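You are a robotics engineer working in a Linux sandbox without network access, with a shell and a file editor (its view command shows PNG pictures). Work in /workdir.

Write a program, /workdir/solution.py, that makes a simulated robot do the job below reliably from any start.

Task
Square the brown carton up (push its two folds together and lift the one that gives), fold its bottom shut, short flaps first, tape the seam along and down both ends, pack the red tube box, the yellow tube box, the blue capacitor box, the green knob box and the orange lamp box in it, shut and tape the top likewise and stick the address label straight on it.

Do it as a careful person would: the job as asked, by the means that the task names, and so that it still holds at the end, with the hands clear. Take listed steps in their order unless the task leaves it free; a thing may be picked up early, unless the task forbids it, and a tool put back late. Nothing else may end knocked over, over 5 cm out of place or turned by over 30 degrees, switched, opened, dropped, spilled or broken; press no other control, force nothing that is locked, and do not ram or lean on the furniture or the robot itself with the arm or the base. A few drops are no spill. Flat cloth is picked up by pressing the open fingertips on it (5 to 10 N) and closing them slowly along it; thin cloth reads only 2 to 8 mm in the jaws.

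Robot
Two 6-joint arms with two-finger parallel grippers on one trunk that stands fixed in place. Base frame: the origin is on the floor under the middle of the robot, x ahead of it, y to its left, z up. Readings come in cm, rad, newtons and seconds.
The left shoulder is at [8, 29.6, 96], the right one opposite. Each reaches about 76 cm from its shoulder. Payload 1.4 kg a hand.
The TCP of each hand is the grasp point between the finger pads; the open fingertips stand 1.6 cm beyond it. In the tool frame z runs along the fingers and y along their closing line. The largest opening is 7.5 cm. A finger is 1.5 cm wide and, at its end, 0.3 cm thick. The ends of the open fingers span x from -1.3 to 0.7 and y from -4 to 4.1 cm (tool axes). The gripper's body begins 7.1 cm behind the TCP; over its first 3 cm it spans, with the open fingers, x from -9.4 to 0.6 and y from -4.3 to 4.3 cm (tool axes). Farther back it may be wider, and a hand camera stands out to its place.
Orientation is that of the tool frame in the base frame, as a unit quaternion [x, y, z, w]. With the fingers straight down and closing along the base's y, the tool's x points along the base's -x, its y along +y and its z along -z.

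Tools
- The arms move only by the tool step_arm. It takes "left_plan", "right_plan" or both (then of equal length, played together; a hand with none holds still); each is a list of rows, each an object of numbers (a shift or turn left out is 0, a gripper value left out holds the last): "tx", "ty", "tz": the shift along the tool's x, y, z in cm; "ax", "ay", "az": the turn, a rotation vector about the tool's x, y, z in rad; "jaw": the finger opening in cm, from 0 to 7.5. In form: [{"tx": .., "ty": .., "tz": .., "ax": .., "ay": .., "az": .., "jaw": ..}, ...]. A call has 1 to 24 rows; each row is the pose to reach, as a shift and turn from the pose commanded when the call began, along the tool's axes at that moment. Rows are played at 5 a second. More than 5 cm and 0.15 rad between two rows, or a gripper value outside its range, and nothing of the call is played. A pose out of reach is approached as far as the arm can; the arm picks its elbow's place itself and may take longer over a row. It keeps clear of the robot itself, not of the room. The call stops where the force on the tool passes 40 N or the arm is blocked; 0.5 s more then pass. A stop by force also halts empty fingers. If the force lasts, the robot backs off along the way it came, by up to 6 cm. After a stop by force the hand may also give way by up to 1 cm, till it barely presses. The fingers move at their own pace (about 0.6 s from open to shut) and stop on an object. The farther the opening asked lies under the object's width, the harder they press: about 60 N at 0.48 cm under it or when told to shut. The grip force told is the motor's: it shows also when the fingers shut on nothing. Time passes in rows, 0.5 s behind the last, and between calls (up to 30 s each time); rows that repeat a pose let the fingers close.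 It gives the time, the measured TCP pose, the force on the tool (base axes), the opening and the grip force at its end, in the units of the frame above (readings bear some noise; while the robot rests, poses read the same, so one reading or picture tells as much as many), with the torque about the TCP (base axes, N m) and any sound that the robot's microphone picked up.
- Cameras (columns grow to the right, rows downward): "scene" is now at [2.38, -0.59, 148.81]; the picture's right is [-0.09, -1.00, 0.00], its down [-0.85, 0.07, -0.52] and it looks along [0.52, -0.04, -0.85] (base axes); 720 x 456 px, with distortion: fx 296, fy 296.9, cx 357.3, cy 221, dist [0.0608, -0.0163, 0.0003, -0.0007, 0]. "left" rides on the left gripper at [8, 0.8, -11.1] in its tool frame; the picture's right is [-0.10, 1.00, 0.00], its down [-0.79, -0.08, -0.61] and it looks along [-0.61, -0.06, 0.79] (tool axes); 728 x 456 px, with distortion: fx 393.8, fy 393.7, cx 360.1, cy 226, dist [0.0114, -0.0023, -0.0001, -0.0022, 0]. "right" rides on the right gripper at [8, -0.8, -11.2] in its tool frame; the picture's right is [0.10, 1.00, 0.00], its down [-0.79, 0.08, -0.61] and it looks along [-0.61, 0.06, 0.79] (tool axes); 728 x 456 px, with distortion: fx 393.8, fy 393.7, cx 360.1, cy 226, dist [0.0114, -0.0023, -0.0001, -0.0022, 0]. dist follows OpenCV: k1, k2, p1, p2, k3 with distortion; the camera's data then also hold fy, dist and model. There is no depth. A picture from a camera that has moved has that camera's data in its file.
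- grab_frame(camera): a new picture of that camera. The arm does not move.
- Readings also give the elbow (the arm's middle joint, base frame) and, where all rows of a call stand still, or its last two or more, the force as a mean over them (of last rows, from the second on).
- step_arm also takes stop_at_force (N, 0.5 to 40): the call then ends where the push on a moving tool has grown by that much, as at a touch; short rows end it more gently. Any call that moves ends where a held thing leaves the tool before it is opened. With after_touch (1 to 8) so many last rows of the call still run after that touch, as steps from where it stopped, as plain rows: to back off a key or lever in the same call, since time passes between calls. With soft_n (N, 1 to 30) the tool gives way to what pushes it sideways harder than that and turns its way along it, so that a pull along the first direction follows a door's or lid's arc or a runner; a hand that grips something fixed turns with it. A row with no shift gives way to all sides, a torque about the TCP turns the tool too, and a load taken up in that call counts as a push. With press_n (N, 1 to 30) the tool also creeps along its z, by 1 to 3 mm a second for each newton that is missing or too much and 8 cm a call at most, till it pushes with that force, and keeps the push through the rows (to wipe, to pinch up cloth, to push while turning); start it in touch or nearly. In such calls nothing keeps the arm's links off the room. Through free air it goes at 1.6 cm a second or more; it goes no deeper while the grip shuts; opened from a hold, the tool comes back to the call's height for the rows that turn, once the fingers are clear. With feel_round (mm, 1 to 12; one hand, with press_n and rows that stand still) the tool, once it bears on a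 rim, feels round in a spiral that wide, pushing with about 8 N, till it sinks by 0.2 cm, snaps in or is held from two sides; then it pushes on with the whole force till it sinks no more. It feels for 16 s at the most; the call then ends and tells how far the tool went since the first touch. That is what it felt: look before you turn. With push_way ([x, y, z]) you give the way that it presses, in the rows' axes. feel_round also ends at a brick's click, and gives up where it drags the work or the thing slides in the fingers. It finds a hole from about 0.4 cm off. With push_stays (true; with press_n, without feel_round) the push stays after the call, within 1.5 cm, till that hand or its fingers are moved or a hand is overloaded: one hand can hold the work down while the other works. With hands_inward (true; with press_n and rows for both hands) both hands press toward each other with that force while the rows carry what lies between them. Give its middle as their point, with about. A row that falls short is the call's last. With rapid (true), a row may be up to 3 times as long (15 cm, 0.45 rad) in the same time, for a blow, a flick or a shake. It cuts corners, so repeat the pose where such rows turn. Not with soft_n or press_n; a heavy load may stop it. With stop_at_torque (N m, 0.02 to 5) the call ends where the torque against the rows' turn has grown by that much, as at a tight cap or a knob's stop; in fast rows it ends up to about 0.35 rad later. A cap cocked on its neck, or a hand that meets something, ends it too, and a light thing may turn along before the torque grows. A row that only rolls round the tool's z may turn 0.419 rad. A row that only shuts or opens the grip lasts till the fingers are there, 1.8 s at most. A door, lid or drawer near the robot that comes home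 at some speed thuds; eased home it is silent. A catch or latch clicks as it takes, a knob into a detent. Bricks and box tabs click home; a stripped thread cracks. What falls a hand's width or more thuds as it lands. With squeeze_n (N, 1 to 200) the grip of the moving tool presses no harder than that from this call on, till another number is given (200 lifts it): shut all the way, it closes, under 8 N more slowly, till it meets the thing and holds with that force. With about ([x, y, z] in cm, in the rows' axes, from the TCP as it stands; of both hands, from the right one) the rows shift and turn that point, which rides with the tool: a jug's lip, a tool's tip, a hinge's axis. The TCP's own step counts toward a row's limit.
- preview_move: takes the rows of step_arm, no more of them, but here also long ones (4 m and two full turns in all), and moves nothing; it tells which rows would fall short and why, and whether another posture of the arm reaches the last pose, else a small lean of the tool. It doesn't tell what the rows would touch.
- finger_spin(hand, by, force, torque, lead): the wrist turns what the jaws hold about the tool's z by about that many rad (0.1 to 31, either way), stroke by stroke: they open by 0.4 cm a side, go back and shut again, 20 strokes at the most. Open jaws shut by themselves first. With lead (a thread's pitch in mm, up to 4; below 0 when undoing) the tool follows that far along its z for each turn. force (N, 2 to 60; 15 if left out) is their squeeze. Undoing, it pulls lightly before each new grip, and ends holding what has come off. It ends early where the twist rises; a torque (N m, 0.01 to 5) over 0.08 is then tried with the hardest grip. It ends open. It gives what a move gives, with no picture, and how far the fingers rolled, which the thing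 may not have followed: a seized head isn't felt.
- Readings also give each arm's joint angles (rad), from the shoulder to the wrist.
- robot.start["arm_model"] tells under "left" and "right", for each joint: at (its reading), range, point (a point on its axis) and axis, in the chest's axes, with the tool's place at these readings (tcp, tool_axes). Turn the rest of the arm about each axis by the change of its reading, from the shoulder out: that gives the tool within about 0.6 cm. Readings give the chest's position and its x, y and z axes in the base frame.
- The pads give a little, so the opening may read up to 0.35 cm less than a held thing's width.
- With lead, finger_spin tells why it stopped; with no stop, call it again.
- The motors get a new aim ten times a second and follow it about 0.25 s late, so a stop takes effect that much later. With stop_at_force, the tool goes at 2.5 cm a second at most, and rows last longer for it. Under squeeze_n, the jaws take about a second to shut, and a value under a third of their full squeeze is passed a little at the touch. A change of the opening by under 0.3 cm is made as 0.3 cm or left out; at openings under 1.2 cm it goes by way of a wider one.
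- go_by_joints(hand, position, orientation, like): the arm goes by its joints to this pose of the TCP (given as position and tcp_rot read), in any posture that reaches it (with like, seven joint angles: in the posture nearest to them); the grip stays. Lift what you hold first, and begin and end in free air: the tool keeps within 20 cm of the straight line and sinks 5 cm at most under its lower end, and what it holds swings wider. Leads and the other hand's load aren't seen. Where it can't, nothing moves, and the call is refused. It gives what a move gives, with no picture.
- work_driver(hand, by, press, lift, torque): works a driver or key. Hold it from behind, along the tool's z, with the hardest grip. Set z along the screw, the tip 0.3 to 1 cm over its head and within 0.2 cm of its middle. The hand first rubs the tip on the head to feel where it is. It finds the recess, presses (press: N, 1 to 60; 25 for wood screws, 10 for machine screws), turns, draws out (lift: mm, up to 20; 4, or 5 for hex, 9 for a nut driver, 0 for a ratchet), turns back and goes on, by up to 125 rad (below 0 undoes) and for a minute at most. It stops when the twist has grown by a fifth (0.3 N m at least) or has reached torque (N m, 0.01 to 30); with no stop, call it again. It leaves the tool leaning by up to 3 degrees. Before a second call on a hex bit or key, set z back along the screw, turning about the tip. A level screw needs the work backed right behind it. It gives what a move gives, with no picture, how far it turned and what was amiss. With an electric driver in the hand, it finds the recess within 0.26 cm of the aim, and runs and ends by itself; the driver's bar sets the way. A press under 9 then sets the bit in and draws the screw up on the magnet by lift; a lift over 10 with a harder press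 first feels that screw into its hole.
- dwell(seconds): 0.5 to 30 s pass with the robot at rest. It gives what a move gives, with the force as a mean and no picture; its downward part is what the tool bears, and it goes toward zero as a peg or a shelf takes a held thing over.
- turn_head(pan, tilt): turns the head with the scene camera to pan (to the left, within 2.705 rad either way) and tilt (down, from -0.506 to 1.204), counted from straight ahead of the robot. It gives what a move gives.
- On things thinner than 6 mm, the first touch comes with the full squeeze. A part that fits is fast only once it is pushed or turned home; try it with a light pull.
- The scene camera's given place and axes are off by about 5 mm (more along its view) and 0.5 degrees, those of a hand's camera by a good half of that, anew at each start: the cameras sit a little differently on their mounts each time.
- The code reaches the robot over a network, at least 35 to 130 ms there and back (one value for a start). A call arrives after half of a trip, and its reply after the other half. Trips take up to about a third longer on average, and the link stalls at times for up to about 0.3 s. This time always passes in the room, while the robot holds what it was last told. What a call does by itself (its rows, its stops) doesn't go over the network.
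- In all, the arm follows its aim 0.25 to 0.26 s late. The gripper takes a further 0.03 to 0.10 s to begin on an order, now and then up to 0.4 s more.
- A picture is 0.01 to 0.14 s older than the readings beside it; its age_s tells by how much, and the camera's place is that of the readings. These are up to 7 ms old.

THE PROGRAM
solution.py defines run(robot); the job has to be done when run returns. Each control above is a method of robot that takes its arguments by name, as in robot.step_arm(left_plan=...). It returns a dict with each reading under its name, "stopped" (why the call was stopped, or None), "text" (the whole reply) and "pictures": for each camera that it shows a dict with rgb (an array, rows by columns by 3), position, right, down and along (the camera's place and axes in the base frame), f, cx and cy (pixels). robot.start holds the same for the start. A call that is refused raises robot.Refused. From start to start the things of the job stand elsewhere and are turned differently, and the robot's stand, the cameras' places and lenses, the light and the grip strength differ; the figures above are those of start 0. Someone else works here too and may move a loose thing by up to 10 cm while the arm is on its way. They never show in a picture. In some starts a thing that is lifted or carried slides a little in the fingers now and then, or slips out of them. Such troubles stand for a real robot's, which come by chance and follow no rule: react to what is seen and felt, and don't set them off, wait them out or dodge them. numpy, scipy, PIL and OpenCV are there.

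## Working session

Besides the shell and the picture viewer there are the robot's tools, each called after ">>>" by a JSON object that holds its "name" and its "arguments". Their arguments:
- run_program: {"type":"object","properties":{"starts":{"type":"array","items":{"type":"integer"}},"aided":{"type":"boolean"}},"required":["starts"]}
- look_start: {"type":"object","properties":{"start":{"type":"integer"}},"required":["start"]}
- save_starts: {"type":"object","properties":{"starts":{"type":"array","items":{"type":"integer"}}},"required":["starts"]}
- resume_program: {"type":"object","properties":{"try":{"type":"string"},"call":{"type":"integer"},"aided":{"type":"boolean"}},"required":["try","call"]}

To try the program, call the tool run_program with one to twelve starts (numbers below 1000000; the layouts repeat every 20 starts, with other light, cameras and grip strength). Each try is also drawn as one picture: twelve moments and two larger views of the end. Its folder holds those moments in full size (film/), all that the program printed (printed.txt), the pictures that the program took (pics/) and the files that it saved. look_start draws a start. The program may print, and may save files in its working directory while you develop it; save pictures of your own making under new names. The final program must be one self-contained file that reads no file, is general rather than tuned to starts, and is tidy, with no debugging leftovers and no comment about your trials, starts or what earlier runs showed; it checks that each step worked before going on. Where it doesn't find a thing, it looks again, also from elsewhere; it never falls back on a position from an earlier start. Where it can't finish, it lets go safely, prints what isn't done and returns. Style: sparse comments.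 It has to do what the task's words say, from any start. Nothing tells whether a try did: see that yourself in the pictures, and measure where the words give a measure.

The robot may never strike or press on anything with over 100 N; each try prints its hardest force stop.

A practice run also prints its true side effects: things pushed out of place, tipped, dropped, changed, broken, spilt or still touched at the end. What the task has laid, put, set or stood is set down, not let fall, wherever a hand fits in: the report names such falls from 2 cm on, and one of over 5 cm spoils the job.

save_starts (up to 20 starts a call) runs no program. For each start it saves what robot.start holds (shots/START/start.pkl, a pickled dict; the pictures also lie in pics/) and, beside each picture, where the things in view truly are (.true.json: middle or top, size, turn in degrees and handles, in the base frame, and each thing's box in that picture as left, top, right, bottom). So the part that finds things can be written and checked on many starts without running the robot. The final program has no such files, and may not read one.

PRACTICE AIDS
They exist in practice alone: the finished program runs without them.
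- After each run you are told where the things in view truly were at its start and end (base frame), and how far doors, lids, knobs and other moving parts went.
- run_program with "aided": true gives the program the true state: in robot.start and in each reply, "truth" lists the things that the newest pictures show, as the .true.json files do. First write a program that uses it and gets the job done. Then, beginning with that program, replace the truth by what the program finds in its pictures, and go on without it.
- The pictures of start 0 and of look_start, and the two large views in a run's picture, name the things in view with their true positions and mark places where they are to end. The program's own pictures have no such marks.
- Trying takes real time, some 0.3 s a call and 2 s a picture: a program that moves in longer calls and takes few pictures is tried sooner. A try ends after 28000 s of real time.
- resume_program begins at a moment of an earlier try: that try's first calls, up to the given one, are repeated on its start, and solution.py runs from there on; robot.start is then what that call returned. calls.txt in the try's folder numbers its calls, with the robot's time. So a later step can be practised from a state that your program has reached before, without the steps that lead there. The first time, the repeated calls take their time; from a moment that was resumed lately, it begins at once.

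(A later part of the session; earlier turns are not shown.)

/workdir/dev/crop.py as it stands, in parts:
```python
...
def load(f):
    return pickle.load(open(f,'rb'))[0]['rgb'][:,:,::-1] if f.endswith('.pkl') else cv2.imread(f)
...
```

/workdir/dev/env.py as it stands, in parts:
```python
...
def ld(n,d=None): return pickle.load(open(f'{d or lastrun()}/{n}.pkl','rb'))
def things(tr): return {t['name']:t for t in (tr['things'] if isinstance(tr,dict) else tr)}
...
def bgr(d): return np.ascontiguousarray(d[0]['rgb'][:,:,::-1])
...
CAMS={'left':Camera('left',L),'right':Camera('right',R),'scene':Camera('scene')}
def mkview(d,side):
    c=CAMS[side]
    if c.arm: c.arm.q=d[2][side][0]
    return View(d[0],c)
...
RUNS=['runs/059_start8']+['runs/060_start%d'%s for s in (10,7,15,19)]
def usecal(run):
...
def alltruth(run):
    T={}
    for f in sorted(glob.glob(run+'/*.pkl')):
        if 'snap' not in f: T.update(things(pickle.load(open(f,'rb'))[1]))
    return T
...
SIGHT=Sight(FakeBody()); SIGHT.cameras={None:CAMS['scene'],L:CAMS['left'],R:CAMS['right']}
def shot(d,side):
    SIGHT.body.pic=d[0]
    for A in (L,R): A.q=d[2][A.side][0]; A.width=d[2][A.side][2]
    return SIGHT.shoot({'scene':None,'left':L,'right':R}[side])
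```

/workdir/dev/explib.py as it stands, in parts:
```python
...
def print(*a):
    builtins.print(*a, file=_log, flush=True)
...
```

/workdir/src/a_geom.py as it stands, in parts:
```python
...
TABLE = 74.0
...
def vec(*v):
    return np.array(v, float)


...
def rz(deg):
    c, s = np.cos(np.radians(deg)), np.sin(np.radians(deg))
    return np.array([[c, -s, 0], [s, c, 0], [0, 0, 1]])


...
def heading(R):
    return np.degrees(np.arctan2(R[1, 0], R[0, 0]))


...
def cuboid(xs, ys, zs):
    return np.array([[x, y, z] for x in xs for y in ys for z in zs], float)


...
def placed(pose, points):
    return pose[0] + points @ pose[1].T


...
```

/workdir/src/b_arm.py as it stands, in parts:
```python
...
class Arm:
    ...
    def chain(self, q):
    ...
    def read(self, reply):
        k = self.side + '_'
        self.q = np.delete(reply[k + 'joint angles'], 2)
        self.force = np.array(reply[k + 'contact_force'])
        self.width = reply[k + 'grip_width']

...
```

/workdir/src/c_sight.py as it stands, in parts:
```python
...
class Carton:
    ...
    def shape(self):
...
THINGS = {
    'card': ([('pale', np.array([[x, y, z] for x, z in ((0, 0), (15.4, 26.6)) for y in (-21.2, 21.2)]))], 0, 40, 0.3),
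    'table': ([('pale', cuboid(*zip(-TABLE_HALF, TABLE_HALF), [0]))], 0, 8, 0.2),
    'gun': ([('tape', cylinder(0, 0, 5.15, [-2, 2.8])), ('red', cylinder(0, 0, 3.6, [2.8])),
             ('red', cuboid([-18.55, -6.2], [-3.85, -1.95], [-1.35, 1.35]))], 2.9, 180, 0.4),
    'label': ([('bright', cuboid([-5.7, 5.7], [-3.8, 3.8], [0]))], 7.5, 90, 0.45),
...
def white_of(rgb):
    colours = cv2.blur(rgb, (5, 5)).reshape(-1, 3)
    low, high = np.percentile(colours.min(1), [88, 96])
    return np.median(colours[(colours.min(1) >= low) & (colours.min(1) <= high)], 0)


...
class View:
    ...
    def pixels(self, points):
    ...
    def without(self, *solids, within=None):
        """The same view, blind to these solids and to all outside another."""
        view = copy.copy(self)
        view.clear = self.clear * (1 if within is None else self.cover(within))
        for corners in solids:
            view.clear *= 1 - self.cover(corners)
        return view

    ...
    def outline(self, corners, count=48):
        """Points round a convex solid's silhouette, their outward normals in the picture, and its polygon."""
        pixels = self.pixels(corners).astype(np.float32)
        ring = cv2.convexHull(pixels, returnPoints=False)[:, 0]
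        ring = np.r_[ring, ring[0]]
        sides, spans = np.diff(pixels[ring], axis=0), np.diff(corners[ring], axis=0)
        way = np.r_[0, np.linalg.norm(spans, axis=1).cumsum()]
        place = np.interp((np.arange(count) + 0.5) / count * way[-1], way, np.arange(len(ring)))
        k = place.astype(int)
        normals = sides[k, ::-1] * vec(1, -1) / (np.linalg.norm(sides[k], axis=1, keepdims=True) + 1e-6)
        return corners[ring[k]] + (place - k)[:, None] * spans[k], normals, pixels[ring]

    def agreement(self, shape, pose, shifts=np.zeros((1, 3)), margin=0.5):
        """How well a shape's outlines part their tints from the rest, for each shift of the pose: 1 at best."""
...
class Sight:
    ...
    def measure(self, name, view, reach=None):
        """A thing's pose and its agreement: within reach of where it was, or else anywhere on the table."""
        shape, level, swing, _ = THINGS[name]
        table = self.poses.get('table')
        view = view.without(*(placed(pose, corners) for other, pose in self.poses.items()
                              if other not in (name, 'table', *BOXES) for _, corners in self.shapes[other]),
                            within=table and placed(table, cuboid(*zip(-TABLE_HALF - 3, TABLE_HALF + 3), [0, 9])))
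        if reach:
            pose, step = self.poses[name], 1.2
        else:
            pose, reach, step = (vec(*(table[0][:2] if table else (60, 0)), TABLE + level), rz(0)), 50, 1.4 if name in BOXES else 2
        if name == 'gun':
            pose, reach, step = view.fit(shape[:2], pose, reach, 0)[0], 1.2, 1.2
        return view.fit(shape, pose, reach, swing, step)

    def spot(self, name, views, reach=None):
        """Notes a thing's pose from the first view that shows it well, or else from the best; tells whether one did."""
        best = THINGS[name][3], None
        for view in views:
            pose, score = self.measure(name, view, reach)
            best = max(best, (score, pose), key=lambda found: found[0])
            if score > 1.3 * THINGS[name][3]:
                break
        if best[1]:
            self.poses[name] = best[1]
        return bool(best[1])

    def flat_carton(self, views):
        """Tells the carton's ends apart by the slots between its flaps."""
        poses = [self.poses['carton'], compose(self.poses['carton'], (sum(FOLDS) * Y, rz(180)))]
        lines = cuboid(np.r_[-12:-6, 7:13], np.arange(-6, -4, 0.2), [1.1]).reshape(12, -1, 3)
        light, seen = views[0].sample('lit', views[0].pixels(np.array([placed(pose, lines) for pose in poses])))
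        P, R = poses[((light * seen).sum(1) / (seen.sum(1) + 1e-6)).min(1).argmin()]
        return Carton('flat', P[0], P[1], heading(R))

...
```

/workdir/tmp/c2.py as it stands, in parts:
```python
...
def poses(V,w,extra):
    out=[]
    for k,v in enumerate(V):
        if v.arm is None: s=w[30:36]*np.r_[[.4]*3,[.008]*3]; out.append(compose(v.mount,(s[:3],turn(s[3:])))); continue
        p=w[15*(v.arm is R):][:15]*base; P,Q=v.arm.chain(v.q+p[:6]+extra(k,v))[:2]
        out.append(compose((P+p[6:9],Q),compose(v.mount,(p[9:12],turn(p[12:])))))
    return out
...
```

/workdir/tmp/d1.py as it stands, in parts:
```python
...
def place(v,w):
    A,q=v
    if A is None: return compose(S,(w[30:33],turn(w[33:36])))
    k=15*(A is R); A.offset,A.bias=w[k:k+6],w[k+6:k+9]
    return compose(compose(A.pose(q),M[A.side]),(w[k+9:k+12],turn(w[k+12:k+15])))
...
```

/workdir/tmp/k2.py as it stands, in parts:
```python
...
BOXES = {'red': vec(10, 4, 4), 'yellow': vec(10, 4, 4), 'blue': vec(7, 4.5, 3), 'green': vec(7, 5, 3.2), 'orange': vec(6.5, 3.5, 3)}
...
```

```bash
cd /workdir; cat > tmp/s3.py <<'E'
exec(open('dev/env.py').read())
import time,json
LAY={}
for s in range(20):
    st=pickle.load(open(f'shots/{s}/start.pkl','rb')); T={}
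    for f in glob.glob(f'shots/{s}/pics/*.true.json'): T.update(things(json.load(open(f))))
    arms={a:(np.delete(st[a+'_joint angles'],2),0,7.5) for a in ('left','right')}
    d=(st['pictures']['scene'],None,arms); CAMS['scene'].white=white_of(d[0]['rgb']); v=shot(d,'scene'); SIGHT.poses={}
    card,cs=SIGHT.measure('card',v); u=v.without(placed(card,THINGS['card'][0][0][1]))
    sh=cuboid([-20,-15,-10,-5,0],[-5,0,5],[0]); sc=u.agreement(THINGS['table'][0],(vec(63.2,-2.3,74),rz(0)),sh,1.5); k=sc.argmax()
    print(s,card[0][:2].round(),'%.0f (%.2f)'%(heading(card[1]),cs),sh[k,:2],np.sort(sc)[-2:],end=' || ' if s%2==0 else '\n')
    LAY[s]=(card,sh[k],T)
pickle.dump(LAY,open('tmp/lay0.pkl','wb'))
E
python3 tmp/s3.py
cat > tmp/s4.py <<'E'
exec(open('dev/env.py').read())
import time
for run in RUNS:
    usecal(run); T=alltruth(run); t0=time.time(); SIGHT.poses={}
    V=[shot(ld('s0',run),'scene')]+[shot(ld('c%s%d'%(s[0],k),run),s) for s in ('left','right') for k in range(6)]; out=[]
    for n in THINGS:
        sc=SIGHT.measure(n,V[0])[1]; ok=SIGHT.spot(n,V); p=SIGHT.poses.get(n); t=[T[k] for k in T if k.startswith(n) and 'box' in k]
        out.append('%s %.0f %.0f %.0f (%.0f)'%(n[:2],*p[0][:2],heading(p[1]),sc*100) if n not in BOXES else '%s %.1f (%.0f)'%(n[0],np.linalg.norm(p[0]-t[0]['centre']) if ok else -1,sc*100))
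    print(run[-2:],' '.join(out),'psi %.0f'%SIGHT.flat_carton(V).yaw,'%.0fs'%(time.time()-t0))
E
python3 tmp/s4.py
```

```text
0 [ 75. -19.] -1 (0.52) [0. 0.] [0.24 0.49] || 1 [ 58. -13.] -3 (0.42) [-10.  -5.] [0.1  0.12]
2 [ 73. -25.] 4 (0.50) [ 0. -5.] [0.21 0.28] || 3 [74. -8.] 2 (0.50) [0. 5.] [0.22 0.39]
4 [ 66. -13.] -0 (0.50) [-10.   0.] [0.2  0.31] || 5 [ 70. -14.] -2 (0.46) [-5. -5.] [0.11 0.25]
6 [70. -9.] -3 (0.44) [-5.  5.] [0.14 0.2 ] || 7 [ 68. -16.] -7 (0.57) [-5. -5.] [0.22 0.28]
8 [ 41. -21.] -5 (0.25) [-5. -5.] [0.09 0.09] || 9 [ 73. -12.] 1 (0.49) [0. 0.] [0.23 0.24]
10 [ 74. -11.] 0 (0.40) [0. 0.] [0.18 0.28] || 11 [69. -6.] 2 (0.48) [0. 5.] [0.22 0.34]
12 [ 72. -19.] 1 (0.40) [-5.  0.] [0.13 0.16] || 13 [ 63. -11.] 0 (0.42) [-10.   0.] [0.09 0.11]
14 [ 70. -17.] 0 (0.40) [-5. -5.] [0.33 0.46] || 15 [ 46. -23.] -5 (0.22) [-10.  -5.] [0.09 0.11]
16 [64. -1.] 1 (0.40) [-10.   5.] [0.09 0.09] || 17 [ 75. -16.] -0 (0.41) [ 0. -5.] [0.12 0.2 ]
18 [ 73. -11.] -0 (0.44) [0. 0.] [0.24 0.3 ] || 19 [70. -2.] 9 (0.48) [0. 5.] [0.35 0.55]Traceback (most recent call last):
  File "/workdir/tmp/s4.py", line 7, in <module>
    sc=SIGHT.measure(n,V[0])[1]; ok=SIGHT.spot(n,V); p=SIGHT.poses.get(n); t=[T[k] for k in T if k.startswith(n) and 'box' in k]
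                                    ~~~~~~~~~~^^^^^
  File "<string>", line 334, in spot
  File "<string>", line 328, in measure
  File "<string>", line 211, in fit
  File "<string>", line 193, in agreement
  File "<string>", line 188, in outline
IndexError: index 1 is out of bounds for axis 0 with size 1
```

```bash
cd /workdir; python3 - <<'E'
s=open('src/c_sight.py').read()
s=s.replace("        k = place.astype(int)\n","        k = np.minimum(place.astype(int), len(spans) - 1)\n")
s=s.replace('''            pose, reach, step = (vec(*(table[0][:2] if table else (60, 0)), TABLE + level), rz(0)), 50, 1.4 if name in BOXES else 2
''','''            eye, along = view.pose[0], view.pose[1][:, 2]
            ahead = eye + along * (eye[2] - TABLE) / max(-along[2], 0.6)
            pose, reach, step = (vec(*ahead[:2], TABLE + level), rz(0)), 54, 1.4 if name in BOXES else 2
''')
a=s.index('    def spot(self'); b=s.index('    def flat_carton')
s=s[:a]+'''    def spot(self, name, views, reach=None):
        """Notes a thing's pose from the first view that shows it; tells whether one did."""
        for view in views:
            pose, score = self.measure(name, view, reach)
            if score > THINGS[name][3]:
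                self.poses[name] = pose
                return True
        return False

'''+s[b:]
open('src/c_sight.py','w').write(s)
E
python3 tmp/s4.py
```

```text
t8 ca 54 -23 3 (48) ta 43 -8 -0 (27) gu 36 -47 10 (78) la 52 18 -8 (81) ca 27 -5 -5 (57) pa 54 34 0 (39) r -1.0 (41) y 0.2 (94) b 0.1 (92) g 0.2 (92) o -1.0 (44) psi -5 22s
10 ca 75 -11 0 (51) ta 63 -2 0 (67) gu 57 -41 10 (90) la 68 21 0 (92) ca 49 -18 -179 (89) pa 74 39 0 (36) r 0.1 (98) y 0.2 (90) b 0.3 (97) g 0.3 (94) o 0.5 (82) psi 1 11s
t7 ca 68 -16 -6 (65) ta 58 -8 0 (64) gu 52 -46 10 (89) la 62 17 -6 (87) ca 40 -6 86 (74) pa 69 34 0 (34) r 0.2 (97) y 0.3 (87) b 0.2 (93) g 0.2 (92) o 0.2 (82) psi 86 11s
15 ca 59 -24 1 (50) ta 48 -8 0 (30) gu 41 -47 10 (82) la 53 14 15 (88) ca 31 -6 -5 (59) pa 59 34 0 (41) r 0.5 (96) y 0.6 (68) b 0.3 (92) g 0.4 (93) o 0.5 (76) psi -5 11s
19 ca 69 -2 9 (49) ta 63 2 0 (66) gu 56 -37 10 (93) la 68 30 1 (92) ca 51 1 -15 (85) pa 73 44 0 (27) r 0.5 (92) y 0.5 (94) b 0.4 (96) g 0.4 (96) o 0.2 (86) psi -15 11s
```

```bash
cd /workdir; ls runs/059_start8/film | head -20; python3 - <<'E'
import cv2,glob
f=sorted(glob.glob('/workdir/runs/059_start8/film/*')); im=cv2.imread(f[-1]); print(f[-1],im.shape)
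cv2.imwrite('/workdir/tmp/m.png',cv2.imread('/workdir/runs/059_start8/film.png'))
E
```

```text
00_0s.png
01_5s.png
02_11s.png
03_31s.png
04_45s.png
05_58s.png
06_76s.png
07_91s.png
08_103s.png
09_127s.png
10_142s.png
11_148s.png
/workdir/runs/059_start8/film/11_148s.png (400, 640, 3)
```

View /workdir/tmp/m.png

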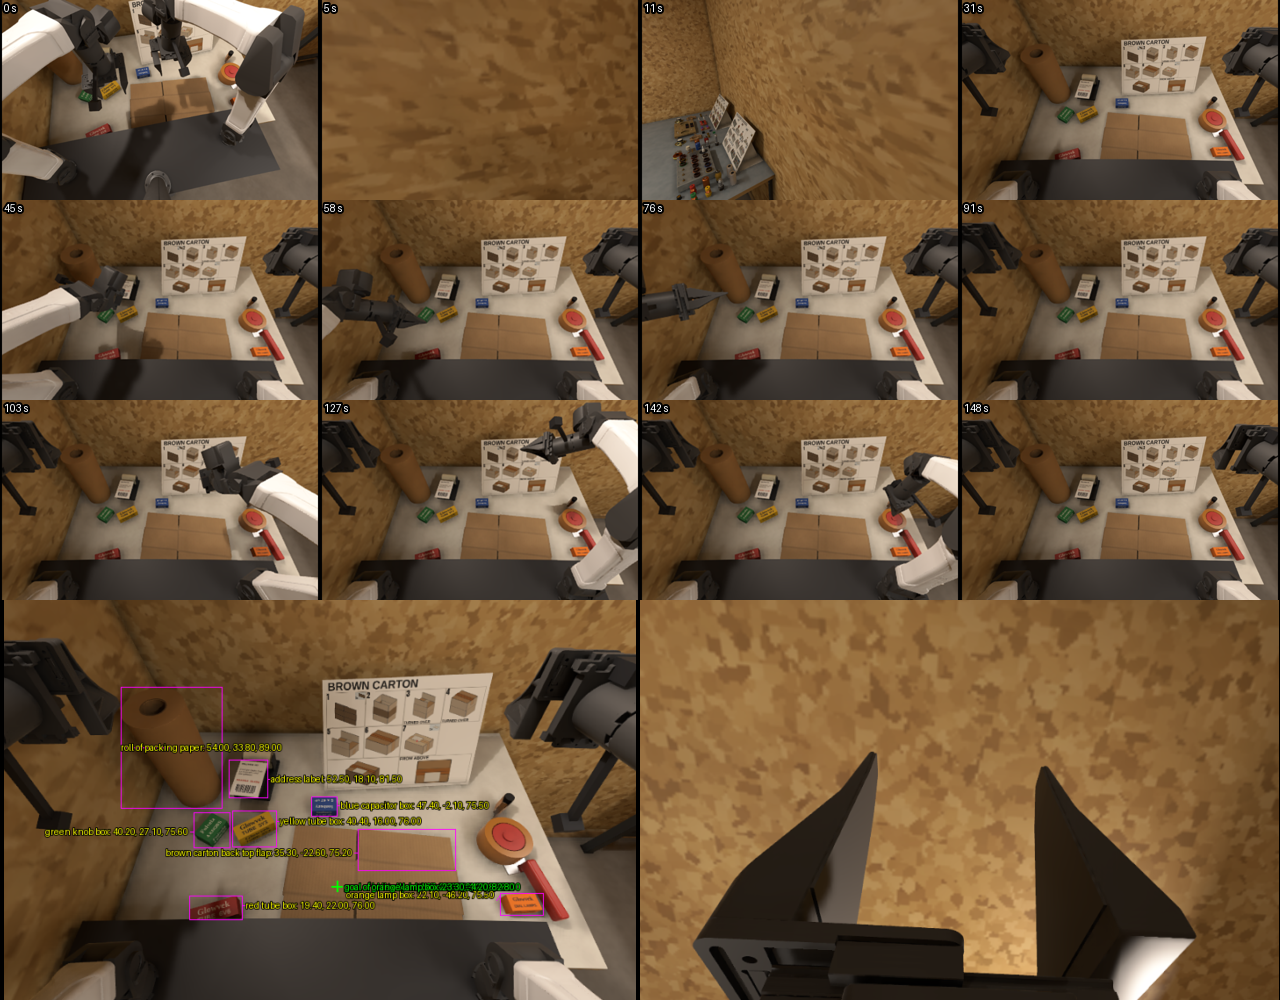

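```bash
cd /workdir; cat > tmp/p1.py <<'E'
exec(open('dev/env.py').read())
c=[]
for run,cal in [(r,r) for r in RUNS]+[('runs/055_start10',RUNS[1]),('runs/058_start10',RUNS[1]),('runs/050_start10',RUNS[1])]:
    usecal(cal)
    for f in glob.glob(run+'/*.pkl'):
        n=f.split('/')[-1]
        if 'snap' in n: continue
        d=pickle.load(open(f,'rb')); p=d[0]
        if p['rgb'].shape[1]!=728: continue
        side=min(('left','right'),key=lambda s:np.linalg.norm((L if s=='left' else R).chain(d[2][s][0])[0]-p['position']))
        v=mkview(d,side); pts=np.array([[17,y,88] for y in np.arange(-43,44,3.)]); px=v.pixels(pts); ok=((pts-v.pose[0])@v.pose[1][:,2]>3)&(px>0).all(1)&(px<[728,400]).all(1)
        if ok.sum()>2:
            im=bgr(d); im=(255*(im/255.)**.6).astype(np.uint8)
            for z,x,col in ((88,16.9,(0,255,0)),(84,17.9,(0,255,255)),(80,18.9,(0,0,255))):
                q=np.array([[x,y,z] for y in np.arange(-43,44,1.)]); q=q[(q-v.pose[0])@v.pose[1][:,2]>3]
                for u in v.pixels(q): cv2.circle(im,tuple(np.int32(u)),2,col,-1)
            c.append((ok.sum(),f,im,v.pose[0]))
c.sort(key=lambda x:-x[0]); print([(x[0],x[1][5:],x[3].round()) for x in c[:6]])
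if c: cv2.imwrite('tmp/m.png',np.hstack([x[2] for x in c[:2]]))
E
python3 tmp/p1.py
```

```text
[(np.int64(17), '058_start10/l7.pkl', array([34., 20., 99.])), (np.int64(14), '058_start10/l6.pkl', array([36., 15., 93.])), (np.int64(13), '060_start10/cr5.pkl', array([ 15., -24., 125.])), (np.int64(13), '060_start15/cl5.pkl', array([ 15.,  25., 125.])), (np.int64(13), '058_start10/l0.pkl', array([ 38.,  10., 101.])), (np.int64(12), '059_start8/cl5.pkl', array([ 13.,  25., 125.]))]
```

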